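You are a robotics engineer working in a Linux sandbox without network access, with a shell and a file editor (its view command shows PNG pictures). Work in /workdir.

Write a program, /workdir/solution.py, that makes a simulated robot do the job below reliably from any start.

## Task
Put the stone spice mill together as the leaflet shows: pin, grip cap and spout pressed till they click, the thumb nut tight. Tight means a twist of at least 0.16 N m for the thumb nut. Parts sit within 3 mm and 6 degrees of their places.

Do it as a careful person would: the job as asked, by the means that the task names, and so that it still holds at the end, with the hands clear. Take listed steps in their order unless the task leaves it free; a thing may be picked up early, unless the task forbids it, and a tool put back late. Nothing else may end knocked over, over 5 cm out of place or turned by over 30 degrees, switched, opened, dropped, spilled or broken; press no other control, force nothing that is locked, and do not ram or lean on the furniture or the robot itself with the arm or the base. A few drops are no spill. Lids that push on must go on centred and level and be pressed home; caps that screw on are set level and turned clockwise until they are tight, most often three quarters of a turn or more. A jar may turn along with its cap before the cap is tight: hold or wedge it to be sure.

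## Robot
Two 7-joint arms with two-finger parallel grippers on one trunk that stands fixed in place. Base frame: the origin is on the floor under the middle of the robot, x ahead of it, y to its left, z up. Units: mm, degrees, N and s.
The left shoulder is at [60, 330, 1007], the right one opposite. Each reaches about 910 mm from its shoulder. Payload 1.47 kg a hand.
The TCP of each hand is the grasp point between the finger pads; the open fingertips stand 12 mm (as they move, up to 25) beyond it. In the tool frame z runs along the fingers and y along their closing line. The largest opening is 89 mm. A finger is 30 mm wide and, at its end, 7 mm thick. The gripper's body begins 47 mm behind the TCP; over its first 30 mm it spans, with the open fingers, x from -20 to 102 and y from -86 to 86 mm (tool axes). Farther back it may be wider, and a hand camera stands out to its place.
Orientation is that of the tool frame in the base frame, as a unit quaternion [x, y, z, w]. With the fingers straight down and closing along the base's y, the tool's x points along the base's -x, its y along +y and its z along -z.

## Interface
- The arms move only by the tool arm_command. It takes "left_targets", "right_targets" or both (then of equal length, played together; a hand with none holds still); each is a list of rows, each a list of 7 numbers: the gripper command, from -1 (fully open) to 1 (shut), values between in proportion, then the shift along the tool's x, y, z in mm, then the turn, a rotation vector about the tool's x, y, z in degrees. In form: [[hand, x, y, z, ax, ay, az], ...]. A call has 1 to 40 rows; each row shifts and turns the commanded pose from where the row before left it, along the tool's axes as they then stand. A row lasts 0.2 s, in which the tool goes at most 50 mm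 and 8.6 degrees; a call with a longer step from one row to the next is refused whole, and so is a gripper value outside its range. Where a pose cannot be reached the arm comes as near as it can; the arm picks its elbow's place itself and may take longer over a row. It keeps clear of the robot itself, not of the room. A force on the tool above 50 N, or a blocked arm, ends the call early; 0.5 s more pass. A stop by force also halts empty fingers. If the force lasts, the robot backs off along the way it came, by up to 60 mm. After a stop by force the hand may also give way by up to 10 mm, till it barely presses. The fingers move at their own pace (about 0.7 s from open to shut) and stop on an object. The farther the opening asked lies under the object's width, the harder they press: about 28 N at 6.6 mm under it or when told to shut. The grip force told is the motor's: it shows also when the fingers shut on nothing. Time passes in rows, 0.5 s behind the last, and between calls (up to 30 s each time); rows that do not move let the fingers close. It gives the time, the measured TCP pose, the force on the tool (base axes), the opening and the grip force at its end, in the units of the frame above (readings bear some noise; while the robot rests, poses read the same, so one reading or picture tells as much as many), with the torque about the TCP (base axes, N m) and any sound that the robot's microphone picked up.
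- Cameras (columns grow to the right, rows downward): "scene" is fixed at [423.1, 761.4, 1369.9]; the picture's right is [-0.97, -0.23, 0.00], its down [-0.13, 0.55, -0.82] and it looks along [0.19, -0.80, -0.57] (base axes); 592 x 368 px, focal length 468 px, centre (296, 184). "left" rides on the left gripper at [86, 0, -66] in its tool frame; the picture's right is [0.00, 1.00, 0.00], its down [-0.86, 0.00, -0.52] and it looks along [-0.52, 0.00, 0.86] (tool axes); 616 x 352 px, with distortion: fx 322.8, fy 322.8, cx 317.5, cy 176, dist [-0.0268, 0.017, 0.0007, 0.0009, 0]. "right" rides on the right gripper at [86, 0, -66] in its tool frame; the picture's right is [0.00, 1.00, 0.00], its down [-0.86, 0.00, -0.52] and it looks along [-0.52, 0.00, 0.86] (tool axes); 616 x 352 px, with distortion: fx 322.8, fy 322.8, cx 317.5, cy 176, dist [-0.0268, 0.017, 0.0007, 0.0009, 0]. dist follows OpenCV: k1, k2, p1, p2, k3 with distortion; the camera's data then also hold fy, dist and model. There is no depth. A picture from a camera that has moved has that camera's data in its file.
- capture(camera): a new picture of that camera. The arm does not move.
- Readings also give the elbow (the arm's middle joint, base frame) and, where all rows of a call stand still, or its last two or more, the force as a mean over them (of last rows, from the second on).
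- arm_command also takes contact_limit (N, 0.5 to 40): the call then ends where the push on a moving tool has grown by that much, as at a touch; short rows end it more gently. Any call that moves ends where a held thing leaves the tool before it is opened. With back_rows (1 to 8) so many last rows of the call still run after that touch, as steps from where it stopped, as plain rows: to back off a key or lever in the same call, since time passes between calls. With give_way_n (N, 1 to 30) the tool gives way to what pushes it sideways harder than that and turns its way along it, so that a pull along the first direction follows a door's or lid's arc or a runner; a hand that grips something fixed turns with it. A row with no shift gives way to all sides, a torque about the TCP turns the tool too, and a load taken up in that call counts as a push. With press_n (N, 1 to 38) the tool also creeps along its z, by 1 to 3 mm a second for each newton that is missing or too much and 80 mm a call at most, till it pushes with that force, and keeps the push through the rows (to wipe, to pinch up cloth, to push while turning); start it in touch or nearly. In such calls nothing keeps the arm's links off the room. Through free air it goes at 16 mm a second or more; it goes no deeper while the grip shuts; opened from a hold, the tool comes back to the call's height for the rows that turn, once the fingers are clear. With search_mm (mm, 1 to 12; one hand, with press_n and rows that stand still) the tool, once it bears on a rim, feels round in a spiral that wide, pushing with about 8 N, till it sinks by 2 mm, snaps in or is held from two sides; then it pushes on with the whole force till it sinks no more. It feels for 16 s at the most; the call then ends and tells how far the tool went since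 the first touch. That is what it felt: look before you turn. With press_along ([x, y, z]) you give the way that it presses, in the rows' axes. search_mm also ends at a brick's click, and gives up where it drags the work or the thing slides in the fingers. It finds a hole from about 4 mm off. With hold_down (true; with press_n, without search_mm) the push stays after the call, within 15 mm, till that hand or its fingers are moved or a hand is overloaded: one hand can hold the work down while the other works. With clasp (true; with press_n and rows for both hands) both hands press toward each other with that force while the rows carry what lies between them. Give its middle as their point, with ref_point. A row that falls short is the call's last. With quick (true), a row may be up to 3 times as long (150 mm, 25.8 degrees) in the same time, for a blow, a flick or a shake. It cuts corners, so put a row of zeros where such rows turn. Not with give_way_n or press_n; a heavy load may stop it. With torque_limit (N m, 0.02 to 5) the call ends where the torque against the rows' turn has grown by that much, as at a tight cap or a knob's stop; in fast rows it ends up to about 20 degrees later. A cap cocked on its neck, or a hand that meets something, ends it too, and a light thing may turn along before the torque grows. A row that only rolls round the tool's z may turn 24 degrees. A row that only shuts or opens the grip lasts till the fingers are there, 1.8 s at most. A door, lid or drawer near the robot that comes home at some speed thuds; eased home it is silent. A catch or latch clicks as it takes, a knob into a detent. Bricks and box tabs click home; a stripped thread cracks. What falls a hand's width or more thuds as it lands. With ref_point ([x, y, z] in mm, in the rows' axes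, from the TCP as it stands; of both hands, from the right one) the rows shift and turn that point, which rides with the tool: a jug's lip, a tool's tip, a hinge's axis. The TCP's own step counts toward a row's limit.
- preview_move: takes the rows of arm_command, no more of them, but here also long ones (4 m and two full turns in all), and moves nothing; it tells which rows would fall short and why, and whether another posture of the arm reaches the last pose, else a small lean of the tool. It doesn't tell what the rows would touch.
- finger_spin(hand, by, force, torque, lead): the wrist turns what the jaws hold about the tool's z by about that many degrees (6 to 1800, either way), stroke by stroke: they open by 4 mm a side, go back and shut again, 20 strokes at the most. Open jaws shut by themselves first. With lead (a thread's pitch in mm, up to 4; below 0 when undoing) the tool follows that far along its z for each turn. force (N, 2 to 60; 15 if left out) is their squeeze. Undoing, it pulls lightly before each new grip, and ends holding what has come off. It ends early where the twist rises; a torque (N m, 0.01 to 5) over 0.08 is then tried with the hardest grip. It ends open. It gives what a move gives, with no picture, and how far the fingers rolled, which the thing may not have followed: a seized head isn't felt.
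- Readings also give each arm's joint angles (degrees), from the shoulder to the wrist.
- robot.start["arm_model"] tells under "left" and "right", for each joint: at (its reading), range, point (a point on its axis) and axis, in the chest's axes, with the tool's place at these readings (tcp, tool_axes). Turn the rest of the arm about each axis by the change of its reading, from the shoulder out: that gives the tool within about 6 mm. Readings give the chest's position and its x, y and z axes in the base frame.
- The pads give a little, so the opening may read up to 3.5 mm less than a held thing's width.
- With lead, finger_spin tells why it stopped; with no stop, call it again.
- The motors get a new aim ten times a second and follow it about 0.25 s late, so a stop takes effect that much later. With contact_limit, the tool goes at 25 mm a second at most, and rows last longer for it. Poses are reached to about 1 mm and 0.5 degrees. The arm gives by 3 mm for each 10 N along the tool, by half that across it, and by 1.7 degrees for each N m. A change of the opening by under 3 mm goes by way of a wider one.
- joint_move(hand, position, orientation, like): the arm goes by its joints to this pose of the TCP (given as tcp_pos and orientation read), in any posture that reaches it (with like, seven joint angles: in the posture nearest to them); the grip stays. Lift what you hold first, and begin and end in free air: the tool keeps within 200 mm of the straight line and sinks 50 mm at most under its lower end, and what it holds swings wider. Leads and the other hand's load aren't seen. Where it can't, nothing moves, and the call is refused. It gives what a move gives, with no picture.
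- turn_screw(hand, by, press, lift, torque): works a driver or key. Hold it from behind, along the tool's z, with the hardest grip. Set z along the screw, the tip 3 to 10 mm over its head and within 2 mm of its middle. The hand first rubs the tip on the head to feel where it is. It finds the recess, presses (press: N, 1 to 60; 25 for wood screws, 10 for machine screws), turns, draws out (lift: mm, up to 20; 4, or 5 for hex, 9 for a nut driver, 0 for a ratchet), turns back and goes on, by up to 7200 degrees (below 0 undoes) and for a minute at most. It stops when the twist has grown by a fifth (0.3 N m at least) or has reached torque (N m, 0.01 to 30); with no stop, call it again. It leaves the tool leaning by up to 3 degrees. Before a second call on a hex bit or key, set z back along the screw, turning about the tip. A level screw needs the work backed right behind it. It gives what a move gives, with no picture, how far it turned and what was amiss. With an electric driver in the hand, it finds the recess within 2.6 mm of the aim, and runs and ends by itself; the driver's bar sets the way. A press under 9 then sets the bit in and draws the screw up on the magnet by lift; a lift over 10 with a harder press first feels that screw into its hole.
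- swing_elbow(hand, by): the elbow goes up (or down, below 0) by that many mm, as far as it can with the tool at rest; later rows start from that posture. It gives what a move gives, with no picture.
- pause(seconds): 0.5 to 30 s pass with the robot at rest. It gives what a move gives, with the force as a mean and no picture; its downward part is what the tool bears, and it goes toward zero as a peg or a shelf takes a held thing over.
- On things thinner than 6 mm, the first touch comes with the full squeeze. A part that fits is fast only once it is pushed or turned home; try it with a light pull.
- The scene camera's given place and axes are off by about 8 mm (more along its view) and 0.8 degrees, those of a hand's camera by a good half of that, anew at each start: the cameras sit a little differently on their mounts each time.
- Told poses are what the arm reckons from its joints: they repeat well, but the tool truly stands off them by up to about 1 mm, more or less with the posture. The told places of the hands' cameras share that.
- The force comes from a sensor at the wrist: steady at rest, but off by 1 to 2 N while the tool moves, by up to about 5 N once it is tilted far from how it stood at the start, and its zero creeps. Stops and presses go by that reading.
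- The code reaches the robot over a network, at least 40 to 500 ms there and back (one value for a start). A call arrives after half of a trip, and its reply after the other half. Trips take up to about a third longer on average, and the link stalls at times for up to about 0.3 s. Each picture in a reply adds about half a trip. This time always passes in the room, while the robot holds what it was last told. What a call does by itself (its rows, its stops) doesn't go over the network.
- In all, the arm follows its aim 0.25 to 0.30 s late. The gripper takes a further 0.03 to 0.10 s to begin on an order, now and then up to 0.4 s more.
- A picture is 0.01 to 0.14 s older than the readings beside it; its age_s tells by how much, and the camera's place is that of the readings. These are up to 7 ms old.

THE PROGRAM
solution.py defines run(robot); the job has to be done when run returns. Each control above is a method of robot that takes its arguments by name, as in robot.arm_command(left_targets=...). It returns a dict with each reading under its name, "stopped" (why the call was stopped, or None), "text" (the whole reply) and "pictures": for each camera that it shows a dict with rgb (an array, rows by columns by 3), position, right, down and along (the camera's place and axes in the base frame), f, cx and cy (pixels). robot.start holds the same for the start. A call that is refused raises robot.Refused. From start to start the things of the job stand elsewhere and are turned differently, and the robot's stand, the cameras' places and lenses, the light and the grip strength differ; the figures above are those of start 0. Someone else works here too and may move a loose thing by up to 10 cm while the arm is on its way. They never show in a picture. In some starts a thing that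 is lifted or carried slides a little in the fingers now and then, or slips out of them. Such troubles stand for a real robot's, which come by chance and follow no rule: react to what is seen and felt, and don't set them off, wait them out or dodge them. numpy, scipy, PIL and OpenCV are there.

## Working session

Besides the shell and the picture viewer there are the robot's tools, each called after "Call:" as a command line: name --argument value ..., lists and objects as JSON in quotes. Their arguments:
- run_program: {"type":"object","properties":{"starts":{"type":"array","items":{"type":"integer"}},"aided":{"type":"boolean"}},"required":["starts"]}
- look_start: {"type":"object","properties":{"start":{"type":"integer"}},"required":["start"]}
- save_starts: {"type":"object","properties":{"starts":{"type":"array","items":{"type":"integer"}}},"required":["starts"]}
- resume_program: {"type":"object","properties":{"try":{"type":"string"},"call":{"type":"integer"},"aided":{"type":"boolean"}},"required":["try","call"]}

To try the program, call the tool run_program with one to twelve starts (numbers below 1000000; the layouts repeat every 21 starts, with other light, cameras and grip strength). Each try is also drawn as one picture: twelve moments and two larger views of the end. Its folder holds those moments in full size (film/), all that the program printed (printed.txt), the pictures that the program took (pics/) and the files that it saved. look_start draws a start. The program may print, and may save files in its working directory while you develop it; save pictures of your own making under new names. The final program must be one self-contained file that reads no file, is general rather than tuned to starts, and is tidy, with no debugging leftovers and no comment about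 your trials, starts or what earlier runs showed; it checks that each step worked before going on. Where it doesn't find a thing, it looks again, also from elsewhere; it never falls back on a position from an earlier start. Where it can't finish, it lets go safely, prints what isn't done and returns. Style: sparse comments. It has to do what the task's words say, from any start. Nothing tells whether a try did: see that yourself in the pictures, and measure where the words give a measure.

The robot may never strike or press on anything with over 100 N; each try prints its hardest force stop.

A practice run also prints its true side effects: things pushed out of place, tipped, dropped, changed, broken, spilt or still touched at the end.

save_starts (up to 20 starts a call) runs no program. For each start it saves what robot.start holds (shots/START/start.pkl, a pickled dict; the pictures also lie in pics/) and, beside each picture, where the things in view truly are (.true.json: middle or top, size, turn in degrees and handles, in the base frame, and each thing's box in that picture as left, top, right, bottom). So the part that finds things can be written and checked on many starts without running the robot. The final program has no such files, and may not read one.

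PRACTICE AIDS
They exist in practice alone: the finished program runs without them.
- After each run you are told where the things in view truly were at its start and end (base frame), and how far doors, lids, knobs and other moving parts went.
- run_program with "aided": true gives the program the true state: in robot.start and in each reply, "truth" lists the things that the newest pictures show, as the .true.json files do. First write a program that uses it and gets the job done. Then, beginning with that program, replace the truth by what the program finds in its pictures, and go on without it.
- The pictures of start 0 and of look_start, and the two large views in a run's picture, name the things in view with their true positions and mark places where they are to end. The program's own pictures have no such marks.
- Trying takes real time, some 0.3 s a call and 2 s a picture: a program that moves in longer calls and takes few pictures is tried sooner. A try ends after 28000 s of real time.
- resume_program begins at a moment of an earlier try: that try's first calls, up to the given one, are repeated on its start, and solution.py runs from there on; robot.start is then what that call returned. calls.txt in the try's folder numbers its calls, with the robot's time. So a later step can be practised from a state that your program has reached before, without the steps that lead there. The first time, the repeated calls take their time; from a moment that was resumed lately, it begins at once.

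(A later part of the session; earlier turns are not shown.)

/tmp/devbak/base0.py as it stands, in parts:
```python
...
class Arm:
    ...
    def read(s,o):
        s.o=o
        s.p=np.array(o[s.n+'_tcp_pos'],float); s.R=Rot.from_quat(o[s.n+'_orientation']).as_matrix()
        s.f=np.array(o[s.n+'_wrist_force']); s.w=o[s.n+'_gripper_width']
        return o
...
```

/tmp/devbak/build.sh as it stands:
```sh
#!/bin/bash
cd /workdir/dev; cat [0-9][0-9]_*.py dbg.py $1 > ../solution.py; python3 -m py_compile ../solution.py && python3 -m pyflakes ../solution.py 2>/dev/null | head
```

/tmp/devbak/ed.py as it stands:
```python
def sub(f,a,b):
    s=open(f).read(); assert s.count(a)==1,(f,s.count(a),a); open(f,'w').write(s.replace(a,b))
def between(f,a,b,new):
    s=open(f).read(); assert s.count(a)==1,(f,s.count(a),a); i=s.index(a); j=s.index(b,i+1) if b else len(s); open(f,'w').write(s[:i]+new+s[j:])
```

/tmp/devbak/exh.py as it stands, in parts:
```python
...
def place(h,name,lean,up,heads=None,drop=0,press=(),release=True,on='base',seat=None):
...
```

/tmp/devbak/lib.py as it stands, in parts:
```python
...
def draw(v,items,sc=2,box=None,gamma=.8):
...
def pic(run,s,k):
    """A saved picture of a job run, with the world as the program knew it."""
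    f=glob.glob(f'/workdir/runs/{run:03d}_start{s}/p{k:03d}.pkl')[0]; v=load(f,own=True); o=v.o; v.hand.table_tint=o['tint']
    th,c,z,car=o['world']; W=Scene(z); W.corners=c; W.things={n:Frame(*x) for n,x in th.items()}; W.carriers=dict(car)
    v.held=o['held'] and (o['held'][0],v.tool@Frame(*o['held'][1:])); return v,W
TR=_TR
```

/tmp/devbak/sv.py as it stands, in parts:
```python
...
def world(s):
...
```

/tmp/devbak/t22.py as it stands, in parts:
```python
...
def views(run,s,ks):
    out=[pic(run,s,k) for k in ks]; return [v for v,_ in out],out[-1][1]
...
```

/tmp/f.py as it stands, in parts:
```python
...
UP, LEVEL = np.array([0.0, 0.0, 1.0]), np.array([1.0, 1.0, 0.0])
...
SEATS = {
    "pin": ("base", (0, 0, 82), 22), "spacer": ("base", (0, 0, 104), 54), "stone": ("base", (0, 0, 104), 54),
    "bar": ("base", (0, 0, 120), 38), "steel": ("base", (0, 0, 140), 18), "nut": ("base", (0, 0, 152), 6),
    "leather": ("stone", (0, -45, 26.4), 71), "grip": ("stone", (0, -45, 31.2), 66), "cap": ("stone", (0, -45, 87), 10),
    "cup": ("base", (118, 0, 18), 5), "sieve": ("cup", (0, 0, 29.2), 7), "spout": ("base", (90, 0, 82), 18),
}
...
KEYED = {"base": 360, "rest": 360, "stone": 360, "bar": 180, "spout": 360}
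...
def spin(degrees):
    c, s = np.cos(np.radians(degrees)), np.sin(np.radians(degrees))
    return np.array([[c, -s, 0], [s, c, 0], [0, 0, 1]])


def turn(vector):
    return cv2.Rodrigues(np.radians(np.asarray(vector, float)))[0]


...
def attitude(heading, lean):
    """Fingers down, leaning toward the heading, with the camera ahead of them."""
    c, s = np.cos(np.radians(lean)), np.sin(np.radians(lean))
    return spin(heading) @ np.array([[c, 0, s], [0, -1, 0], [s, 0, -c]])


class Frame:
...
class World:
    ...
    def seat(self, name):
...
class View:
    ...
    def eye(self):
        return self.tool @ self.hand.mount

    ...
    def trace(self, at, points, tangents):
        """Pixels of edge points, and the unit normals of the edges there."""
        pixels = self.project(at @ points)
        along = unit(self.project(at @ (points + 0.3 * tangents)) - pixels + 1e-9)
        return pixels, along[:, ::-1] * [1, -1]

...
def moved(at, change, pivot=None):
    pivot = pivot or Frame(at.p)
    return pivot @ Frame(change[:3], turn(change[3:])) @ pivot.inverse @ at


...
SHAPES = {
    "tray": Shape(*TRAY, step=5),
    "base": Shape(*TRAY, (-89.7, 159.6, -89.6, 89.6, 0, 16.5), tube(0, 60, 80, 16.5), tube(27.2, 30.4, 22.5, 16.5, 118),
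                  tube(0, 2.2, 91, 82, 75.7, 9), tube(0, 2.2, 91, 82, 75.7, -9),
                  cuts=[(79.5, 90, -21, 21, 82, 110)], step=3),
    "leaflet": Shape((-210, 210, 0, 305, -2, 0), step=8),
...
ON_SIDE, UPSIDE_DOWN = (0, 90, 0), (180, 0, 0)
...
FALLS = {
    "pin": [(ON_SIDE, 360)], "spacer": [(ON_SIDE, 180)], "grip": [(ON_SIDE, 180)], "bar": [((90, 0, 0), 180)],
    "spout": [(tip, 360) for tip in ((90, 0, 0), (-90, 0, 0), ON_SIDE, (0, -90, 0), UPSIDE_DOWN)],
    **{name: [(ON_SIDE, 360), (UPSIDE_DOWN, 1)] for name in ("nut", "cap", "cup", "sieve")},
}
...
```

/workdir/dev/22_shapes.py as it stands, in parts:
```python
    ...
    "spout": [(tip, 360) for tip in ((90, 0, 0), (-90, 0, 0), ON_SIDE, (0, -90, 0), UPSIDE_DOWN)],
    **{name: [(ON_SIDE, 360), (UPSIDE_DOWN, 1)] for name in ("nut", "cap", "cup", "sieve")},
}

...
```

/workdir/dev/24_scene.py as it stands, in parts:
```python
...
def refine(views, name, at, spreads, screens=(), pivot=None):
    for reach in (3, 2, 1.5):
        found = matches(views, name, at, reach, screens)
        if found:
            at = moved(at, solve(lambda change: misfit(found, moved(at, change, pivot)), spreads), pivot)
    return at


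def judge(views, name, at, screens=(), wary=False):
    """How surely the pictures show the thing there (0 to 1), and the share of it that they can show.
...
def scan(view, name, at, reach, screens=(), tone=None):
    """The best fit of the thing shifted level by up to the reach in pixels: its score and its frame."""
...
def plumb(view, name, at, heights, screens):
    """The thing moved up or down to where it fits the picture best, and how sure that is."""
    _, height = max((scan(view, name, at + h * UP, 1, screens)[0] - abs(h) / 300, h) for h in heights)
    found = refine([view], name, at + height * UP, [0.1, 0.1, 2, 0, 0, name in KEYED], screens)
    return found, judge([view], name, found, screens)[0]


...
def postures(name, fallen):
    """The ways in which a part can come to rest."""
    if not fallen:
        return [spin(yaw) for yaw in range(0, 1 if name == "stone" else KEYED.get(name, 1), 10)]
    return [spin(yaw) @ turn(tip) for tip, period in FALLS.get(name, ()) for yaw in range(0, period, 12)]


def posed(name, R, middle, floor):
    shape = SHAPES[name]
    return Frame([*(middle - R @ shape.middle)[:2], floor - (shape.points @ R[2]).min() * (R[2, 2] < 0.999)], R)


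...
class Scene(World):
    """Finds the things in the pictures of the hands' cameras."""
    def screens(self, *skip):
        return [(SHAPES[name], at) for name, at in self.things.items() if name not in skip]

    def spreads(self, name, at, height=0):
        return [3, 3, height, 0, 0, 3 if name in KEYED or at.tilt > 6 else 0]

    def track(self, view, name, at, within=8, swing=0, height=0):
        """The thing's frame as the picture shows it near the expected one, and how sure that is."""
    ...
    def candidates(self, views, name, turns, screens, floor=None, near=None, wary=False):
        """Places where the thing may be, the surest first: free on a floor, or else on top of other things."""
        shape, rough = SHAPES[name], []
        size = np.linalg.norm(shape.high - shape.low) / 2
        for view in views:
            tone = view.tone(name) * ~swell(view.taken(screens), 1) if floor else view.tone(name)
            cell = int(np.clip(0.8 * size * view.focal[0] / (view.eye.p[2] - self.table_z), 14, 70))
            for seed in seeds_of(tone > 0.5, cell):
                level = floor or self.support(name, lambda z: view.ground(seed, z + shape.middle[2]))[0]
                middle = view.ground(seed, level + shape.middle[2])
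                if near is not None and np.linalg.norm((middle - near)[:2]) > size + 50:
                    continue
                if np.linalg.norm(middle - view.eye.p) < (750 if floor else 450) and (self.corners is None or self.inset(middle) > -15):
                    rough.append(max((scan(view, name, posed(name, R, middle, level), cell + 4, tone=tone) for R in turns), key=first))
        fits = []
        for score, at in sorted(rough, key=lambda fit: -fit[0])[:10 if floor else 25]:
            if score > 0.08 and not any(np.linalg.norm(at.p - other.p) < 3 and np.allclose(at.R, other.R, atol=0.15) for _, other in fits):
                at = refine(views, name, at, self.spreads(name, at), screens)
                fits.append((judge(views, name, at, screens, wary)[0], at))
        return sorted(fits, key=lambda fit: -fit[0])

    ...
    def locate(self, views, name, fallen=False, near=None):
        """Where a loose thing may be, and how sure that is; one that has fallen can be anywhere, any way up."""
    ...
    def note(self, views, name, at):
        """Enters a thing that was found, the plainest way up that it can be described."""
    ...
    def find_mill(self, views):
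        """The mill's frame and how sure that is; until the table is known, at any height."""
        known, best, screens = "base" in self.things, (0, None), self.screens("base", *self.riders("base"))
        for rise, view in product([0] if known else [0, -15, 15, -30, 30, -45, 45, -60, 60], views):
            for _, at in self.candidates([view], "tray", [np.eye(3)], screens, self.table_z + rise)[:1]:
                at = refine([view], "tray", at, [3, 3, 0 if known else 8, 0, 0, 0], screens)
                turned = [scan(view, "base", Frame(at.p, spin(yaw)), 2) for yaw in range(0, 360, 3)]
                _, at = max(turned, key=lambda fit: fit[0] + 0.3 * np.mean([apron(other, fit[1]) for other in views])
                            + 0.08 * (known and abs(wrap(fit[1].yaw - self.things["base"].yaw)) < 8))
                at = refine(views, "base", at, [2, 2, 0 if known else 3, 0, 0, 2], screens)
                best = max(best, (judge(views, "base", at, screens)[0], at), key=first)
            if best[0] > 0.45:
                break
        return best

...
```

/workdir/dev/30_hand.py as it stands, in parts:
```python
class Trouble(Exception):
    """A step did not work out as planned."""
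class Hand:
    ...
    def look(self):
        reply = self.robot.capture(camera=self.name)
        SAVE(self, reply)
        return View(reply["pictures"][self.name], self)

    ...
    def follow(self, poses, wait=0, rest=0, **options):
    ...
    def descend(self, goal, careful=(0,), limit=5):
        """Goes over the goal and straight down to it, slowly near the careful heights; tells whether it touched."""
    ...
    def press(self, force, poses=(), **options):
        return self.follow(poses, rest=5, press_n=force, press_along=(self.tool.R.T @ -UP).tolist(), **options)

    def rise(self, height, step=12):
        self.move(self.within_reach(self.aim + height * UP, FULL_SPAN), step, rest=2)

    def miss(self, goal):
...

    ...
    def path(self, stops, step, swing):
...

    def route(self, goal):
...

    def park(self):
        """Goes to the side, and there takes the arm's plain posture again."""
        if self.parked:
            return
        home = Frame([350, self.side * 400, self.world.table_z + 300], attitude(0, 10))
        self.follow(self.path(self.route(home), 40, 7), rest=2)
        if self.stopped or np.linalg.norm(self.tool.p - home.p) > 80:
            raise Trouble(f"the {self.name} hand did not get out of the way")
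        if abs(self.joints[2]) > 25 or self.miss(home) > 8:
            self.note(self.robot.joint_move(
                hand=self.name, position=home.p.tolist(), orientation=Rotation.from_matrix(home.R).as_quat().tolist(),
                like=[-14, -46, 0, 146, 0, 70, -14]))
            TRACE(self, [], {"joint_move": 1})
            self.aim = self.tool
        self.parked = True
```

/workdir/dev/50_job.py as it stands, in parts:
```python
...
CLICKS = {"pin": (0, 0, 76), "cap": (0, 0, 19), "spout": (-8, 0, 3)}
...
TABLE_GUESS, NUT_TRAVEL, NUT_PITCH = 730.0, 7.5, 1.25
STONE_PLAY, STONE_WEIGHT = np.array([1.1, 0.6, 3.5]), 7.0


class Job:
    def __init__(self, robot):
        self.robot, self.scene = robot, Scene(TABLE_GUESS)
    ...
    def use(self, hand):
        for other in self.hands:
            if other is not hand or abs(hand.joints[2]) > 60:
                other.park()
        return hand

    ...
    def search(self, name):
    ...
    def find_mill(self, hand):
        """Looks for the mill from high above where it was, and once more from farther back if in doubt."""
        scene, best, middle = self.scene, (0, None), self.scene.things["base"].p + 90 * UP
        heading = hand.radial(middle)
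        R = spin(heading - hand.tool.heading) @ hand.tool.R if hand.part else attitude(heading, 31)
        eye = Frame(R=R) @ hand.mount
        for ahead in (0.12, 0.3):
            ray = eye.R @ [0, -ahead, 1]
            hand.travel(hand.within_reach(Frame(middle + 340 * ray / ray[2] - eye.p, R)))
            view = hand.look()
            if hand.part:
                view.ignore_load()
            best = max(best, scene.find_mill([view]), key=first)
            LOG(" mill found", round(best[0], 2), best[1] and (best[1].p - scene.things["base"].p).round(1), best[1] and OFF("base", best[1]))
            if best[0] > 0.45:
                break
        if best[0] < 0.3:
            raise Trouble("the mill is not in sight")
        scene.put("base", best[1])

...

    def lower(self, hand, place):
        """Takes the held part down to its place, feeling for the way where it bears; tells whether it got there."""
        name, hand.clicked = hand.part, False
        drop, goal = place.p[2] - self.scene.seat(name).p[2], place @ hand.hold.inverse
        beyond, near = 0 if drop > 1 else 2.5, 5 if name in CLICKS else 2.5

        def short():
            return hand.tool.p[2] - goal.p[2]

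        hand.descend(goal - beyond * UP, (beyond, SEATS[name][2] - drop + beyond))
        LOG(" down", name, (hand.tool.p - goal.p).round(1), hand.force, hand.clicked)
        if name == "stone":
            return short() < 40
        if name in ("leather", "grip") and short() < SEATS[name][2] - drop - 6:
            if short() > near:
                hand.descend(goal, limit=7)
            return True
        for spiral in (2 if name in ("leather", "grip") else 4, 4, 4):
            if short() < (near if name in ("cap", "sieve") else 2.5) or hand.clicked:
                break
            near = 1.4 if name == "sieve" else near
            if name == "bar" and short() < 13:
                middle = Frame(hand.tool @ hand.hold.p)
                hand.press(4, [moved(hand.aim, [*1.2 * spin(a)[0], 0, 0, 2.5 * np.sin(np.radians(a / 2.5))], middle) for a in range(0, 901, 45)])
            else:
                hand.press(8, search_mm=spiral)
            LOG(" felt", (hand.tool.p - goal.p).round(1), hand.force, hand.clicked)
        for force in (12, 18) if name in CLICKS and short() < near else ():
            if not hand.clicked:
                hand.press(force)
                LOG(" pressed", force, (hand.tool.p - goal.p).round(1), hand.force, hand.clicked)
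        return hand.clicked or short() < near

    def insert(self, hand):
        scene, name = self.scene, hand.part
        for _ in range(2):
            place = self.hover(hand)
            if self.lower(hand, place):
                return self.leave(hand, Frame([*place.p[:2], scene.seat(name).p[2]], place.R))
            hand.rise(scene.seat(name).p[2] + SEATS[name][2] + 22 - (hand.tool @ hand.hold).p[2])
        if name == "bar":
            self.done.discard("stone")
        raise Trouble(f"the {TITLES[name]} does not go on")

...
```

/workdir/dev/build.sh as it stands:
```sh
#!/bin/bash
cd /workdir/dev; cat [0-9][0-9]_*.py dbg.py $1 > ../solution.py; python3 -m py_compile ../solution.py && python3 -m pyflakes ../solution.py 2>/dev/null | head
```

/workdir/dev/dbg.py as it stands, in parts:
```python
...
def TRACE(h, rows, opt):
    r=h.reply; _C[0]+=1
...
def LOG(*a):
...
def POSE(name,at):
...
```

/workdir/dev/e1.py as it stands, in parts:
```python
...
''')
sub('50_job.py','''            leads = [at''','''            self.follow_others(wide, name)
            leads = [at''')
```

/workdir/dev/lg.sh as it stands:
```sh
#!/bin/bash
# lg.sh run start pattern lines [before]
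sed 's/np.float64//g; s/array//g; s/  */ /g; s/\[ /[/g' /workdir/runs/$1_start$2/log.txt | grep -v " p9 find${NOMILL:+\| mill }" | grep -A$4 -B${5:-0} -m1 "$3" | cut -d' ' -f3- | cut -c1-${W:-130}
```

```bash
cd /workdir/runs/023_start78; grep -nE "5(1[0-9]|2[0-6])\.[0-9]" calls.txt | cut -c1-150 | head -14; cat /workdir/dev/ex6.py | head -30; cat /workdir/dev/ed.py
```

```text
192:192 510.0 s arm_command
193:193 512.8 s arm_command
194:194 513.6 s arm_command
195:195 515.5 s arm_command
196:196 517.8 s arm_command
197:197 521.4 s arm_command
198:198 523.8 s arm_command
199:199 524.8 s arm_command
200:200 526.2 s arm_command

def run(robot):
    W=Scene(730); H=[Hand(robot,n,W) for n in ('left','right')]
    for h in H:
        g=Frame([350,h.side*400,1030],attitude(0,10))
        r=robot.joint_move(hand=h.name,position=g.p.tolist(),orientation=Rotation.from_matrix(g.R).as_quat().tolist(),like=[14*h.side,-46,0,146,0,70,14*h.side])
        h.note(r); LOG('jm',h.tool.p-g.p,h.miss(g),h.joints,r['text'][-200:].replace('\n',' ')); h.aim=h.tool
    h=H[0]; base=Frame([650,200,980],attitude(-20,20)); h.move(base,40,rest=2)
    rng=np.random.default_rng(1)
    def raw(g,**o):
        a=h.aim; rows=[]; 
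        for t in h.line(a,g,15):
            rows.append([-1.,*(a.R.T@(t.p-a.p)),*turn_of(a.R.T@t.R)]); a=t
        h.note(robot.arm_command(left_targets=[list(map(float,r)) for r in rows+[[-1]+STILL]*2],**o)); h.aim=g
        return (h.tool.p-g.p).round(1),turn_of(h.tool.R@g.R.T).round(2)
    for sync in (0,1):
      for size in (1,40):
        for k in range(9):
            if sync: h.aim=h.tool
            LOG('sync',sync,'size',size,*raw(base+size*(-1)**k*np.array([.3,.3,.8])))
    for k in range(6):
        h.aim=h.tool; LOG('contact',*raw(base+20*(-1)**k*UP,contact_limit=5))
def sub(f,a,b):
    s=open(f).read(); assert s.count(a)==1,(f,s.count(a),a); open(f,'w').write(s.replace(a,b))
def between(f,a,b,new):
    s=open(f).read(); assert s.count(a)==1,(f,s.count(a),a); i=s.index(a); j=s.index(b,i+1) if b else len(s); open(f,'w').write(s[:i]+new+s[j:])
```

```bash
cd /workdir/dev; mkdir -p old/v23; cp [0-9][0-9]_*.py old/v23/; cat > /tmp/x.py <<'E'

def run(robot):
    W=Scene(730); h=Hand(robot,'left',W); h.asked=37
    def show(t,r=None):
        if r: h.note(r); h.aim=h.tool
        print(t,h.tool.p.round(),round(h.tool.heading),round(180-h.tool.tilt),h.joints.round(),h.reply['left_elbow'],h.stopped,h.reply['text'][-160:].replace('\n',' ') if r else '')
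    show('start')
    for by in (300,):
        try: show('swing',robot.swing_elbow(hand='left',by=by))
        except robot.Refused as e: print('refused',e)
    for k in range(3):
        h.rise(80); show('rise')
    home = Frame([350, 400, 1030], attitude(0, 10))
    try:
        show('jm',robot.joint_move(hand='left', position=home.p.tolist(), orientation=Rotation.from_matrix(home.R).as_quat().tolist(),like=[-14, -46, 0, 146, 0, 70, -14]))
    except robot.Refused as e: print('refused',e)
E
./build.sh /tmp/x.py; ls /workdir/runs | tail -3
```

```text
023_start81
023_start82
023_start83
```

Call:
resume_program --try "023_start78" --call 198 --aided true

```text
start 78: the program ran to its end; ended at 535 s after 5 calls; force stops 0; side effects: none; picture: runs/024_start78/film.png
truly, at the start (base frame, mm): spice mill base middle [666.0, 66.0, 782.0], turned -141.0 degrees; top millstone middle [848.0, 237.0, 778.0], turned 142.0 degrees; brass spacer middle [591.0, 172.0, 738.0], turned -50.0 degrees; drive bar middle [668.0, 271.0, 740.0], turned -146.0 degrees; steel washer middle [472.0, -169.0, 745.0], turned -136.0 degrees; leather washer middle [427.0, -123.0, 745.0], turned -136.0 degrees; mill grip middle [628.0, 214.0, 757.0], turned 21.0 degrees; flour cup middle [489.0, -30.0, 748.0], turned 69.0 degrees; flour sieve middle [359.0, -31.0, 740.0], turned -143.0 degrees; pivot pin middle [521.0, -219.0, 773.0], turned 134.0 degrees; thumb nut middle [406.0, 12.0, 739.0], turned -55.0 degrees; grip cap middle [670.0, 350.0, 739.0], turned -25.0 degrees; flour spout middle [515.0, 141.0, 739.0], turned 159.0 degrees; parts rest middle [469.0, -166.0, 743.0], turned 134.0 degrees
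truly, at the end (base frame, mm): spice mill base middle [666.0, 66.0, 782.0], turned -141.0 degrees; top millstone middle [695.0, 88.0, 882.0], turned -142.0 degrees; brass spacer middle [693.0, 88.0, 842.0], turned -55.0 degrees; drive bar middle [694.0, 88.0, 860.0], turned -142.0 degrees; steel washer middle [693.0, 88.0, 872.0], turned -112.0 degrees; leather washer middle [427.0, -123.0, 745.0], turned -136.0 degrees; mill grip middle [628.0, 214.0, 757.0], turned 21.0 degrees; flour cup middle [489.0, -30.0, 748.0], turned 69.0 degrees; flour sieve middle [359.0, -31.0, 740.0], turned -143.0 degrees; thumb nut middle [438.0, 70.0, 742.0], turned 123.0 degrees; grip cap middle [670.0, 350.0, 739.0], turned -25.0 degrees; flour spout middle [515.0, 141.0, 739.0], turned 159.0 degrees; parts rest middle [469.0, -166.0, 743.0], turned 134.0 degrees
start [452.  62. 804.] -34 6 [ 176.  -85.  -89.   85.   99.  -95. -133.] [355.2, 300.9, 1032.1] None 
swing [452.  62. 804.] -34 6 [ 176.  -85.  -89.   85.   99.  -95. -133.] [355.2, 300.9, 1032.1] None 6.7, 1.0, 68.6, -14.5] right_elbow: [-106.9, -294.0, 1251.0] chest position: [-0.0, 0.1, 1007.1] chest axes: [[1.0, 0.0, 0.0], [0.0, 1.0, 0.0], [0.0, 0.0, 1.0]]
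rise [451.  64. 862.] -34 6 [ 176.  -76.  -90.   84.  108.  -95. -135.] [348.0, 300.0, 1076.1] None 
rise [450.  67. 896.] -34 5 [ 176.  -71.  -91.   82.  114.  -95. -137.] [340.0, 298.7, 1103.1] None 
rise [449.  68. 918.] -34 5 [ 175.  -67.  -92.   81.  117.  -95. -138.] [334.0, 300.1, 1119.0] None 
jm [ 350.  400. 1030.] 0 10 [-13. -45.  -2. 146.   1.  69. -15.] [-106.0, 295.1, 1252.1] None 6.7, 1.0, 68.6, -14.5] right_elbow: [-106.9, -294.0, 1251.0] chest position: [-0.0, 0.1, 1007.1] chest axes: [[1.0, 0.0, 0.0], [0.0, 1.0, 0.0], [0.0, 0.0, 1.0]]
```

```bash
cd /workdir/runs; grep -h "#199 " 023_start78/trace.txt | cut -c100-400; python3 - <<'E'
import re,glob,numpy as np
rows=[]
for f in sorted(glob.glob('/workdir/runs/0[12]*_start*/trace.txt')):
    L=open(f).read().split('\n'); q=None
    for l in L:
        m=re.search(r' q\[(.*?)\]',l)
        if m and l.startswith('#') and not l.startswith('##'): q=np.array(m[1].split(','),int)
        if l.startswith('##  pick') and q is not None: rows.append((f.split('/')[3],l.split()[2],q))
print(len(rows))
for r in rows:
    q=r[2]
    if abs(q[0])>100 or q[5]<-15 or abs(q[2])>90: print(*r)
E
grep -c "out of reach" 0[12]*_start*/trace.txt | grep -v ":0"
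```

```text
 w37.2 g0.0 q[175, -76, -90, 84, 108, -95, -134] ['left hand out of reach, approached as far as the arm can: row 2 (row 2: joint 1, 6 at its end (1 is at the sho']
1050
012_start19 leather [ 120  -61 -110  113  -67   41   -4]
012_start19 cup [ 153  -72 -115   72  -74   54   26]
012_start19 sieve [ 158  -62 -110  106  -74   53   33]
017_start2 steel [-123  -64  128   85    5   42   85]
017_start4 bar [-25  25  32 139  39 -21 -41]
017_start6 cap [-115  -30  139  125   54   17  -34]
018_start15 pin [-19  28  49 141  41 -21 -56]
018_start18 spacer [-82 -38 111 127 -30  -2  78]
018_start18 spacer [ -7  26  -8 148 -42 -47   8]
018_start18 spacer [-95 -60 117 119  10  13  71]
018_start20 grip [-100  -28  126  123   44   32  -35]
018_start7 nut [-95 -33 130 124  50  28 -31]
018_start7 leather [ 123  -64 -106  154   26  -36  -93]
020_start46 bar [-11  22  11 142  10 -19 -13]
021_start59 steel [ 46  27 -40 140 -44 -24  48]
021_start61 cap [ 136  -14 -143  145  -59    6   49]
022_start57 steel [-29  22  63 147  70 -20 -75]
022_start57 nut [-83 -21 131 138  26  17  12]
022_start68 nut [-102  -40  133  111   50   34  -29]
022_start69 stone [ 108  -25 -110  128   16   46 -103]
023_start66 steel [ 71  32 -59 144 -51 -31  62]
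023_start74 cap [-120  -19  144  139   54    9  -40]
023_start78 nut [-82 -21 130 138  26  18  12]
023_start78 nut [-105  -52  120   91   -7   47   86]
023_start78 nut [ 165  -40 -126  158   22  -60  -37]
023_start80 steel [ 40  24 -32 142 -33 -22  37]
012_start19/trace.txt:17
023_start78/trace.txt:14
024_start78/trace.txt:3
```

```bash
cd /workdir/dev; NOMILL=1 W=150 ./lg.sh 023 78 "TROUBLE" 9 3; cat > t40.py <<'E'
from lib import *
def test(run,s,ks,name,lead):
    vs=[pic(run,s,k) for k in ks]; W=vs[0][1]; views=[v for v,_ in vs]; W.things.pop(name,None)
    TR.update(views[0].truth); W.last_seen[name]=np.array(lead,float)
    t=time.time()
    fits=W.locate(views,name,True,np.array(lead,float))
    print([(round(q,2),round(a.tilt),POSE(name,a)) for q,a in fits[:2]],round(time.time()-t,1))
    return views,W
for extra in ([],[((0,45,0),360)]):
    FALLS['nut']=[(ON_SIDE,360),(UPSIDE_DOWN,1)]+extra
    test(23,78,(38,39,37),'nut',(443,60,738))
    test(23,78,(33,34,32),'nut',(475,37,738))
    test(23,78,(62,63,61),'nut',(443,77,738))
    test(23,78,(45,46,44),'nut',(687,132,869))
E
OMP_NUM_THREADS=1 python3 t40.py
```

```text
p29 plan nut 1.2 nut (('left', 0, 14, 0), 27) None False
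p30 pick nut [-0.5 -1.2 0. ] 0.0 0.6 true[-0.4 0.3 0.1]
p30 shut 27.5 [-0.1 0.1 -0.3] [-0.6 0.9 0.2]
p30 TROUBLE nut the thumb nut slipped out of the fingers 
p32 glimpse nut [([477., 38., 738.]), ([354., -40., 764.])]
p34 checked nut 0.5 [472.3 30.4 737.1] 45 true d[-1.9 -0.7 1. ] tilt90 wide 32
p34 plan nut 10.6 nut (('left', 2, 35, (0.0)), -81) (([442., 59., 730.]), 3) False
p35 pick nut [-3.1 -2.2 0. ] -5.7 0.41 true d[0.7 1.8 1.8] tilt90
p35 shut 27.9 [0.4 -0.5 0.2] [-1.2 -1.5 1.5]
p36 held nut [0. 0. 1.2] 0.31 0.27 true[-0.6 1.1 -9.6] tilt48 xy[-0.6 0.4] 0.30
p36 aside nut 3 [0.6 0.3 0.9] [-0.5 -0.1 0.6]
p37 glimpse nut [([443., 60., 738.]), ([428., 172., 738.])]
p39 checked nut 0.6 [443.4 60.3 729.9] 0 true d[0.6 -0.3 3.7] tilt43 wide 37
[(np.float64(0.6), 0, 'true d[ 0.6 -0.3  3.7] tilt43')] 0.9
[(np.float64(0.5), 45, 'true d[-1.9 -0.7  1. ] tilt90')] 1.3
[(np.float64(0.68), 90, 'true d[-1.6  0.5  0.7] tilt90')] 0.4
[(np.float64(0.25), 180, 'true d[-0.8 -0.5  0.2] tilt180'), (np.float64(0.09), 90, 'true d[47.6 -8.2 43.7] tilt180')] 6.9
[(np.float64(0.66), 45, 'true d[-1.5  0.3 -0.2] tilt43')] 0.6
[(np.float64(0.5), 45, 'true d[-1.9 -0.7  1. ] tilt90')] 1.9
[(np.float64(0.68), 90, 'true d[-1.6  0.5  0.7] tilt90')] 0.6
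[(np.float64(0.25), 180, 'true d[-0.6 -0.8  0.2] tilt180'), (np.float64(0.09), 90, 'true d[47.6 -8.2 43.7] tilt180')] 10.1
```

```bash
cd /workdir/dev; cat > t41.py <<'E'
from lib import *
vs=[pic(23,78,k) for k in (33,34,32)]; W=vs[0][1]; views=[v for v,_ in vs]; W.things.pop('nut',None)
for v in views: print(v.truth['nut'].mid,v.truth['nut'].true_tilt,v.truth['nut'].yaw)
mid=views[0].truth['nut'].mid; sc=W.screens('nut'); res=[]
for tip in (0,45,90,180):
    r=[]
    for yaw in range(0,360,15):
        at=posed('nut',spin(yaw)@turn((0,tip,0)),mid,W.table_z); at=refine(views,'nut',at,W.spreads('nut',at),sc)
        r.append((judge(views,'nut',at,sc,True)[0],yaw,at))
    b=max(r,key=first); print(tip,round(b[0],2),b[1],b[2]@SHAPES['nut'].middle-mid); res.append(b[2])
W.last_seen['nut']=mid
at=W.locate(views,'nut',True,mid)[0][1]
ims=[np.hstack([cv2.resize(draw(v,[(SHAPES['nut'],a)],sc=6,box=30),(300,300)) for v in views]) for a in (res[2],at)]
cv2.imwrite('/tmp/m.png',np.vstack(ims))
E
OMP_NUM_THREADS=1 python3 t41.py
```

```text
[473.  35. 744.] 90 -32.0
[473.  35. 744.] 90 -32.0
[473.  35. 744.] 90 -32.0
0 0.43 120 [ 1.88  0.93 -5.68]
45 0.54 60 [ 1.66  0.5  -1.78]
90 0.63 60 [ 1.22 -0.49 -0.68]
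180 0.36 45 [ 1.41  0.38 -5.68]
```

View /tmp/m.png

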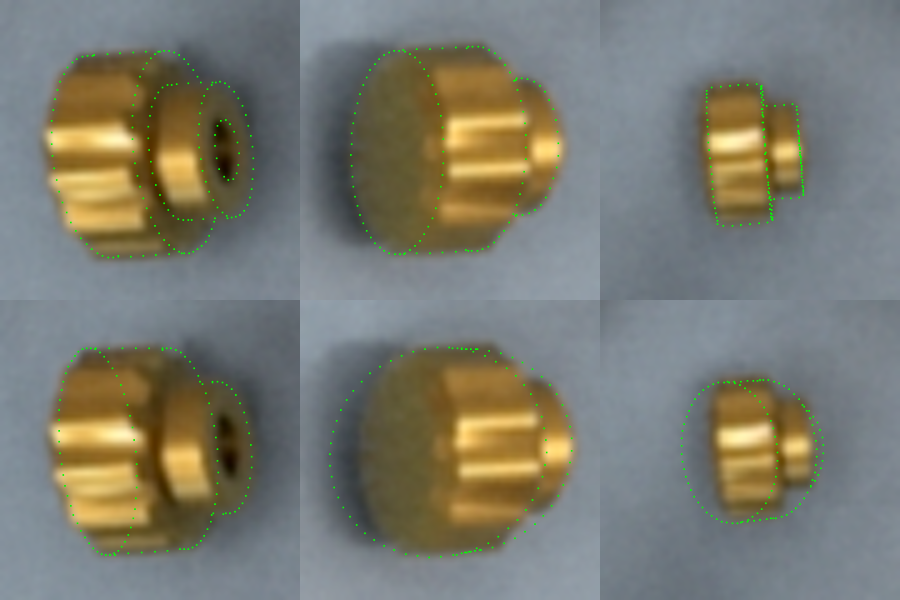

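```bash
cd /workdir/dev; cat bench.py; cat t38.py
```

```text
from lib import *
def episodes(runs=(18,),per=2):
    out=[]
    for run in runs:
      for d in sorted(glob.glob(f'../runs/{run:03d}_start*')):
        s=d.split('start')[1]; seen=Counter()
        for l in open(d+'/log.txt'):
            m=re.match(r'\S+ \S+ p(\d+) checked (\w+)',l)
            if m:
                k,n=int(m[1]),m[2]; V=[pic(run,s,j)[0] for j in (k-1,k,k-2)]; T=[v.truth[n] for v in V if n in v.truth]
                inview=len(T)==3 and all(v.within(v.project(T[-1].mid),15) for v in V)
                key=(n,tuple((T[-1].mid/15).round()) if inview else None); seen[key]+=1
                if seen[key]<=(1 if inview else per): out.append((run,s,k,n,inview))
    return out
def case(run,s,k,n):
    P=[pic(run,s,j) for j in (k-1,k,k-2)]; V=[v for v,_ in P]; W=P[1][1]; TR.clear()
    for v in (V[2],V[0],V[1]): TR.update(v.truth)
    return V,W
def pin_dir(V):
    return next(t for v in V for t in v.o["truth"] if t["name"]=="pivot pin").get("axis",0)
def one(e):
    run,s,k,n,inview=e; V,W=case(run,s,k,n); t=time.time(); T=TR.get(n); W.last_seen[n]=T.mid if T else np.zeros(3); sure,at=(W.locate(V,n,True,T.mid+[8,8,0] if inview else V[0].tool.p/2+V[1].tool.p/2+70*spin(V[0].tool.heading)[:,0]) or [(0,None)])[0]
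    if at: W.note(V,n,at); at=W.things[n]
    d=np.linalg.norm(T.mid-at@SHAPES[n].middle) if T and at else 999
    tt=T and (T.true_tilt or 0); f=(lambda x:min(x,180-x)) if n in FLIPPABLE else (lambda x:x)
    good=d<4 and abs(f(at.tilt)-f(tt))<9
    if n=='pin' and at and d<20: cv2.imwrite(f'/tmp/pin_{s}_{k}.png',draw(V[1],[V[1].project(at@[[0,0,z] for z in range(0,77,4)]),V[1].project(at@[[0,0,z] for z in np.arange(62,76,.5)])],1,60))
    return (e,sure,good,d,at and round(at.tilt),tt,T and round(T.mid[2]-730),time.time()-t)
if __name__=='__main__':
    from multiprocessing import Pool
    if sys.argv[1]=='list':
        E=episodes([int(a) for a in sys.argv[2:]]); pickle.dump(E,open('/tmp/E.pkl','wb')); print(len(E),sum(e[4] for e in E)); sys.exit()
    E=[e for e in pickle.load(open('/tmp/E.pkl','rb')) if sys.argv[1]=='all' or e[3] in sys.argv[1:]]
    R=Pool(2).map(one,E,1)
    print('GOOD',' '.join(f'{e[3][:3]}{s:.2f}' for e,s,g,*_ in R if g))
    print('ABSENT',' '.join(f'{e[3][:3]}{s:.2f}'+f'({e[1]}/{e[2]})'*int(s>.3) for e,s,g,d,*_ in R if not g and not e[4] and d>15))
    for e,s,g,d,t,tt,z,_ in R:
        if not g and (e[4] or d<=15): print('BAD',*e[:4],f'{s:.2f} d{d:.0f} tilt {t}/{tt} z{z}')
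    print('time',np.mean([r[-1] for r in R]).round(1),max(r[-1] for r in R).__round__())
from lib import *
import re as _re
rows=[]
for s in map(int,sys.argv[1:]):
    log=open(f'/workdir/runs/020_start{s}/log.txt').read().split('\n')
    ks=sorted({int(_re.search(r' p(\d+) ',l).group(1)) for l in log if '  mill [' in l})
    for k in ks:
        v,W=pic(20,s,k)
        if v.held: v.hand.part=v.held[0]; v.hand.hold=v.tool.inverse@v.held[1]; v.ignore_load()
        b=W.things['base']; out=[]
        f,_=W.track(v,'base',Frame([*b.p[:2],W.table_z],b.R),within=10,height=0.5)
        for tone,fill in ((BRASS,.15),((27,120,.4,9),.3)):
            TONES['base']=tone; FILLS['base']=fill
            good=judge([v],'base',f,W.screens('base'))[0]
            bad=[W.track(v,'base',f+d,within=10,height=0.5) for d in ([40,10,0],[-20,35,0])]
            out+=[good,max(q for g,q in bad)]
        rows.append([s,k,*out,apron(v,f)])
r=np.array(rows); np.save(f'/tmp/t38_{sys.argv[1]}.npy',r)
print(np.percentile(r[:,2:],[0,2,10,50,90,100],axis=0))
print(r[np.argsort(r[:,2])[:5]]); print(r[np.argsort(r[:,4])[:5]])
```

```bash
cd /workdir/dev; export OMP_NUM_THREADS=1; python3 bench.py list 18 19 20 21 22 23; timeout 550 python3 bench.py all
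```

```text
170 141
GOOD pin0.36 pin0.48 pin0.43 pin0.40 pin0.42 pin0.36 pin0.61 pin0.39 pin0.41 sto0.67 sto0.67 bar0.72 ste0.26 gri0.69 cap0.75 cup0.63 sie0.62 spo0.73 sto0.74 gri0.59 gri0.53 gri0.71 cap0.76 cap0.71 ste0.64 ste0.62 ste0.63 lea0.43 lea0.78 gri0.67 gri0.68 gri0.74 sie0.66 spo0.74 ste0.61 nut0.65 cup0.62 cup0.45 bar0.75 ste0.54 ste0.61 nut0.64 lea0.31 gri0.64 cup0.51 sie0.34 sie0.59 res0.22 spa0.11 sto0.56 ste0.33 ste0.38 nut0.55 lea0.67 lea0.71 pin0.51 sto0.54 bar0.78 cup0.58 sie0.65 sto0.51 sto0.48 sto0.60 gri0.70 sto0.57 nut0.65 sie0.53 cup0.57 cup0.61 sie0.58 sie0.67 nut0.70 cup0.68 bar0.74 spa0.68 ste0.63 cup0.48 cup0.51 spa0.65 bar0.78 ste0.63 spa0.70 spo0.64 sto0.64 sto0.62 gri0.68 gri0.66 sie0.65 cup0.63 lea0.57 bar0.78 sie0.63 cup0.67 spa0.70 spa0.72 sto0.65 bar0.65 nut0.65 nut0.54 lea0.80 gri0.67 gri0.71 cap0.82 cup0.61 sie0.67 spo0.56 spo0.75 spo0.76 spo0.74 spa0.50 sto0.57 bar0.59 nut0.62 lea0.75 gri0.66 gri0.61 cap0.66 cup0.55 sie0.62 spo0.61 spa0.67 sto0.69 bar0.73 nut0.73 lea0.76 gri0.72 cap0.88 cup0.68 sie0.69 spo0.74 sie0.69 sie0.63 nut0.65 nut0.25 nut0.68 bar0.82 bar0.66 nut0.78
ABSENT pin0.09 pin0.11 pin0.12 pin0.12 ste0.01 ste0.06 spa0.09 spa0.12 sie0.12 sie0.15 pin0.13 pin0.12 spa0.13 spa0.17 sto0.21 ste0.15 lea0.67(7/236) pin0.09 pin0.10 cup0.16 cup0.14 sto0.26
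BAD 18 13 39 pin 0.31 d13 tilt 90/90 z5
BAD 18 15 19 pin 0.47 d5 tilt 90/90 z5
BAD 18 7 33 pin 0.37 d7 tilt 1/180 z38
BAD 18 7 105 steel 0.27 d4 tilt 0/157 z12
BAD 18 8 19 pin 0.32 d5 tilt 82/90 z5
BAD 19 29 16 cup 0.20 d21 tilt 180/0 z18
BAD 20 53 47 cup 0.56 d1 tilt 180/0 z18
BAD 23 78 34 nut 0.50 d3 tilt 45/90 z14
BAD 23 78 39 nut 0.60 d4 tilt 0/43 z12
BAD 23 78 48 nut 0.18 d3 tilt 0/180 z139
time 2.4 8
```

```bash
cd /workdir/dev; grep -n "postures\|turns" 2[0-9]_*.py 4*_*.py 5*_*.py; diff -q old/v23 . | grep -v "^Only"
```

```text
24_scene.py:103:    turns = [tip @ at.R @ turn(side) for tip in tips for side in ((0, 0, 0), UPSIDE_DOWN)[:2 - (name in FLIPPABLE)]]
24_scene.py:104:    rough = [scan(view, name, Frame(at @ shape.middle - R @ shape.middle, R), 12, tone=view.tone(name)) for R in turns]
24_scene.py:151:        turns, shifts = np.array([spin(-angle) for angle in grid[:, 2]]), (grid * LEVEL)[:, None]
24_scene.py:153:        outer, inner = (view.sample(soft, view.project(at @ ((points + side * normals) @ turns + shifts))) for side in (gap, -gap))
24_scene.py:175:def postures(name, fallen):
24_scene.py:225:    def candidates(self, views, name, turns, screens, floor=None, near=None, wary=False):
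24_scene.py:238:                    rough.append(max((scan(view, name, posed(name, R, middle, level), cell + 4, tone=tone) for R in turns), key=first))
24_scene.py:271:        turns = postures(name, False) + postures(name, True) * fallen
24_scene.py:274:                fits += self.candidates(views, name, turns, screens, floor, near, fallen)
40_plan.py:148:        """The move that turns a fallen part upright, or nearly so, or at least sets it down ready for that."""
```

```bash
cd /workdir/dev; export OMP_NUM_THREADS=1; python3 - <<'E'
from ed import *
between('24_scene.py','def postures(name, fallen):','def posed(','''def postures(name, fallen):
    """The ways in which a part can come to rest, each with the turns in which it looks different."""
    upright = [spin(yaw) for yaw in range(0, 1 if name == "stone" else KEYED.get(name, 1), 10)]
    return [upright] + [[spin(yaw) @ turn(tip) for yaw in range(0, period, 12)] for tip, period in FALLS.get(name, ()) if fallen]


''')
sub('24_scene.py','def candidates(self, views, name, turns, screens,','def candidates(self, views, name, ways, screens,')
sub('24_scene.py','''                    rough.append(max((scan(view, name, posed(name, R, middle, level), cell + 4, tone=tone) for R in turns), key=first))
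''','''                    tries = [max((scan(view, name, posed(name, R, middle, level), cell + 4, tone=tone) for R in turns), key=first)
                             for turns in ways]
                    rough += [max(tries, key=first)] if near is None else tries
''')
sub('24_scene.py','[:10 if floor else 25]:','[:10 if floor and near is None else 25]:')
sub('24_scene.py','''        turns = postures(name, False) + postures(name, True) * fallen
''','')
sub('24_scene.py','self.candidates(views, name, turns, screens, floor, near, fallen)','self.candidates(views, name, postures(name, fallen), screens, floor, near, fallen)')
sub('24_scene.py','self.candidates([view], "tray", [np.eye(3)], screens,','self.candidates([view], "tray", postures("tray", False), screens,')
sub('22_shapes.py','''    **{name: [(ON_SIDE, 360), (UPSIDE_DOWN, 1)] for name in ("nut", "cap", "cup", "sieve")},
''','''    "nut": [(ON_SIDE, 360), (UPSIDE_DOWN, 1), ((0, 45, 0), 360)],
    **{name: [(ON_SIDE, 360), (UPSIDE_DOWN, 1)] for name in ("cap", "cup", "sieve")},
''')
E
timeout 570 python3 bench.py all | tail -n +2
```

```text
ABSENT pin0.09 pin0.12 pin0.12 pin0.12 ste0.01 ste0.06 spa0.09 spa0.12 sie0.12 sie0.15 pin0.14 pin0.12 spa0.14 spa0.17 sto0.21 ste0.15 lea0.67(7/236) pin0.09 pin0.10 cup0.16 cup0.14 sto0.26
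BAD 18 13 39 pin 0.31 d13 tilt 90/90 z5
BAD 18 15 19 pin 0.47 d5 tilt 90/90 z5
BAD 18 7 33 pin 0.37 d7 tilt 1/180 z38
BAD 18 7 105 steel 0.27 d4 tilt 0/157 z12
BAD 19 29 16 cup 0.20 d21 tilt 180/0 z18
time 2.5 8
```

```bash
cd /workdir/dev; export OMP_NUM_THREADS=1; cat > t42.py <<'E'
from lib import *
for d in sorted(glob.glob('/workdir/runs/02[0-3]_start*')):
    run=int(d.split('/')[-1][:3]); s=d.split('start')[1]
    for l in open(d+'/log.txt'):
        m=re.match(r'\S+ \S+ p(\d+)  placed sieve (.*)',l)
        if not m: continue
        v,W=pic(run,s,int(m[1])); at=W.things['sieve']; sc=W.screens('sieve'); out=[]
        f,q=plumb(v,'sieve',at,np.arange(-3,4,1.5),sc)
        g=refine([v],'sieve',f,[1.5,1.5,2,4,4,0],sc); 
        fits=[refine([v],'sieve',moved(at+3.5*UP,[0,0,0,*(8*spin(a)[0])]),[1.5,1.5,2,2,2,0],sc) for a in range(0,360,60)]
        qs=[judge([v],'sieve',x,sc)[0] for x in fits]; b=fits[int(np.argmax(qs))]
        print(run,s,f'flat dz{f.p[2]-at.p[2]:.1f} {q:.2f} | free tilt{g.tilt:.1f} dz{g.p[2]-at.p[2]:.1f} {judge([v],"sieve",g,sc)[0]:.2f} | best tilt{b.tilt:.1f} dz{b.p[2]-at.p[2]:.1f} {max(qs):.2f}',v.truth['sieve'].true_tilt,round(v.truth['sieve'].mid[2]))
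E
python3 t42.py
```

```text
20 44 flat dz0.8 0.48 | free tilt0.9 dz-1.2 0.62 | best tilt6.8 dz0.6 0.51 0 787
20 45 flat dz2.1 0.43 | free tilt3.5 dz0.8 0.52 | best tilt4.9 dz1.8 0.52 0 787
20 46 flat dz-0.8 0.51 | free tilt2.0 dz-1.3 0.61 | best tilt8.4 dz3.9 0.40 0 787
20 47 flat dz0.9 0.49 | free tilt3.3 dz-2.0 0.64 | best tilt4.8 dz3.0 0.46 0 787
20 48 flat dz-0.8 0.61 | free tilt1.3 dz-1.9 0.66 | best tilt8.4 dz3.4 0.45 0 787
20 50 flat dz0.0 0.50 | free tilt1.2 dz-0.8 0.57 | best tilt8.0 dz4.9 0.39 0 787
20 51 flat dz1.6 0.38 | free tilt3.3 dz1.0 0.53 | best tilt6.4 dz1.5 0.50 0 787
20 52 flat dz-0.6 0.58 | free tilt1.6 dz-2.2 0.63 | best tilt7.0 dz3.3 0.45 0 787
20 53 flat dz1.4 0.40 | free tilt1.1 dz-0.7 0.58 | best tilt6.4 dz1.9 0.52 0 787
20 54 flat dz-0.7 0.61 | free tilt1.6 dz-2.1 0.67 | best tilt8.3 dz3.4 0.48 0 787
20 55 flat dz-0.6 0.59 | free tilt0.8 dz-1.0 0.63 | best tilt9.5 dz1.4 0.43 0 787
20 56 flat dz-1.0 0.50 | free tilt2.6 dz-1.4 0.57 | best tilt6.1 dz1.9 0.50 0 787
21 58 flat dz-1.2 0.51 | free tilt2.0 dz-2.4 0.57 | best tilt7.1 dz5.6 0.41 0 787
21 59 flat dz-0.3 0.50 | free tilt1.1 dz-1.2 0.54 | best tilt8.6 dz3.1 0.41 0 787
21 60 flat dz0.6 0.49 | free tilt1.6 dz-1.8 0.66 | best tilt5.8 dz2.0 0.53 0 787
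21 61 flat dz0.7 0.35 | free tilt1.4 dz-1.9 0.60 | best tilt8.9 dz0.9 0.41 0 787
21 62 flat dz1.0 0.44 | free tilt1.1 dz-1.3 0.63 | best tilt8.2 dz2.1 0.40 0 787
21 63 flat dz-0.6 0.58 | free tilt1.7 dz-2.1 0.65 | best tilt7.9 dz3.8 0.45 0 787
21 64 flat dz-1.1 0.52 | free tilt1.8 dz-1.7 0.61 | best tilt7.6 dz2.3 0.44 0 787
21 67 flat dz-0.0 0.35 | free tilt1.3 dz-1.8 0.58 | best tilt9.3 dz4.3 0.40 0 787
21 71 flat dz0.0 0.56 | free tilt0.9 dz-1.2 0.62 | best tilt7.5 dz5.2 0.43 0 787
21 72 flat dz-1.7 0.61 | free tilt1.8 dz-1.7 0.66 | best tilt6.2 dz4.1 0.45 0 787
21 77 flat dz0.1 0.53 | free tilt1.3 dz-2.4 0.66 | best tilt8.0 dz4.2 0.48 0 787
22 57 flat dz-1.2 0.48 | free tilt2.0 dz-2.6 0.53 | best tilt6.0 dz1.6 0.44 0 787
22 65 flat dz-0.6 0.49 | free tilt1.4 dz-1.1 0.56 | best tilt8.4 dz0.1 0.48 0 787
22 68 flat dz2.3 0.37 | free tilt2.1 dz2.8 0.41 | best tilt5.4 dz2.1 0.47 0 787
22 69 flat dz2.5 0.36 | free tilt1.4 dz1.1 0.39 | best tilt7.8 dz3.0 0.45 0 787
23 66 flat dz-0.2 0.50 | free tilt0.9 dz-1.3 0.59 | best tilt7.0 dz2.9 0.45 0 787
23 70 flat dz-0.7 0.56 | free tilt1.1 dz-1.8 0.61 | best tilt7.3 dz3.1 0.44 0 787
23 73 flat dz1.2 0.19 | free tilt2.3 dz0.7 0.23 | best tilt8.5 dz3.5 0.40 8 791
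23 74 flat dz3.7 0.36 | free tilt2.7 dz3.9 0.38 | best tilt5.3 dz-0.7 0.52 0 787
23 75 flat dz0.7 0.43 | free tilt1.2 dz-1.8 0.64 | best tilt8.3 dz4.2 0.43 0 787
23 76 flat dz-0.6 0.20 | free tilt0.5 dz-0.8 0.24 | best tilt7.1 dz3.4 0.31 0 787
23 79 flat dz-0.3 0.49 | free tilt1.2 dz-1.7 0.54 | best tilt7.5 dz5.3 0.45 0 787
23 80 flat dz2.4 0.32 | free tilt0.2 dz3.0 0.39 | best tilt8.4 dz3.6 0.42 0 787
23 81 flat dz0.7 0.28 | free tilt2.0 dz2.1 0.32 | best tilt7.5 dz3.3 0.37 0 787
23 82 flat dz-1.3 0.54 | free tilt1.3 dz-2.7 0.57 | best tilt8.1 dz3.3 0.40 0 787
23 83 flat dz-0.9 0.59 | free tilt1.8 dz-1.9 0.67 | best tilt8.3 dz3.8 0.46 0 787
```

```bash
cd /workdir/dev; python3 - <<'E'
from ed import *
between('50_job.py','    def lower(self, hand, place):','    def insert(self, hand):','''    def lower(self, hand, place):
        """Takes the held part down to its place, feeling for the way where it bears; tells whether it got there."""
        name, hand.clicked = hand.part, False
        drop, goal = place.p[2] - self.scene.seat(name).p[2], place @ hand.hold.inverse
        beyond, near = 0 if drop > 1 else 2.5, 5 if name in CLICKS else 2.5
        careful = beyond, SEATS[name][2] - drop + beyond

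        def short():
            return hand.tool.p[2] - goal.p[2]

        hand.descend(goal - beyond * UP, careful, limit=3 if name == "sieve" else 5)
        LOG(" down", name, (hand.tool.p - goal.p).round(1), hand.force, hand.clicked)
        if name == "stone":
            return short() < 40
        if name == "sieve":
            for offset in TAPS:
                if short() >= near:
                    hand.rise(2)
                    hand.descend(goal + spin(goal.heading) @ offset - beyond * UP, careful, limit=3)
                    LOG(" felt", (hand.tool.p - goal.p).round(1), hand.force, hand.clicked)
            return short() < near
        if name in ("leather", "grip") and short() < SEATS[name][2] - drop - 6:
            if short() > near:
                hand.descend(goal, limit=7)
            return True
        for spiral in (2 if name in ("leather", "grip") else 4, 4, 4):
            if short() < (near if name == "cap" else 2.5) or hand.clicked:
                break
            if name == "bar" and short() < 13:
                wiggle = [[*1.2 * spin(a)[0], 0, 0, 2.5 * np.sin(np.radians(a / 2.5))] for a in range(0, 901, 45)]
                hand.press(4, [moved(hand.aim, change, Frame(hand.tool @ hand.hold.p)) for change in wiggle])
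            else:
                hand.press(8, search_mm=spiral)
            LOG(" felt", (hand.tool.p - goal.p).round(1), hand.force, hand.clicked)
        for force in (12, 18) if name in CLICKS and short() < near else ():
            if not hand.clicked:
                hand.press(force)
                LOG(" pressed", force, (hand.tool.p - goal.p).round(1), hand.force, hand.clicked)
        return hand.clicked or short() < near

''')
sub('50_job.py','''STONE_PLAY, STONE_WEIGHT = np.array([1.1, 0.6, 3.5]), 7.0
''','''STONE_PLAY, STONE_WEIGHT = np.array([1.1, 0.6, 3.5]), 7.0

# The sieve is tried on the cup spot by spot, as sliding it round would drag the light cup along.
TAPS = [1.2 * spin(a)[0] for a in (0, 180, 60, 240, 120, 300)] + [2.3 * spin(a)[0] for a in (0, 180, 45, 225, 135, 315, 90, 270)]
''')
sub('50_job.py','''        view = hand.look()
        found, sure = scene.track(view, name, at, swing=12''','''        if abs(hand.joints[0]) > 145:
            raise Trouble(f"the {hand.name} arm is too cramped")
        view = hand.look()
        found, sure = scene.track(view, name, at, swing=12''')
sub('50_job.py','''            if other is not hand or abs(hand.joints[2]) > 60:''','''            if other is not hand or abs(hand.joints[2]) > 60 or abs(hand.joints[0]) > 120:''')
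between('30_hand.py','    def park(self):',None,'''    def park(self):
        """Goes to the side, and there takes the arm's plain posture again; a cramped arm goes by its joints."""
        if self.parked:
            return
        home = Frame([350, self.side * 400, self.world.table_z + 300], attitude(0, 10))
        self.follow(self.path(self.route(home), 40, 7), rest=2)
        for _ in range(12):
            if not self.stopped and self.tool.p[2] < home.p[2] - 50:
                self.rise(50)
        if self.stopped or self.tool.p[2] < home.p[2] - 110:
            raise Trouble(f"the {self.name} hand did not get out of the way")
        if max(abs(self.joints[0]) - 60, abs(self.joints[2])) > 25 or self.miss(home) > 8:
            self.note(self.robot.joint_move(
                hand=self.name, position=home.p.tolist(), orientation=Rotation.from_matrix(home.R).as_quat().tolist(),
                like=[-14, -46, 0, 146, 0, 70, -14]))
            TRACE(self, [], {"joint_move": 1})
            self.aim = self.tool
        self.parked = True
''')
E
cat > /tmp/x.py <<'E'

def run(robot):
    W=Scene(730); h=Hand(robot,'left',W); h.asked=37
    h.park(); print(h.tool.p,h.joints,h.stopped)
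E
./build.sh /tmp/x.py
```

```text
(no output)
```

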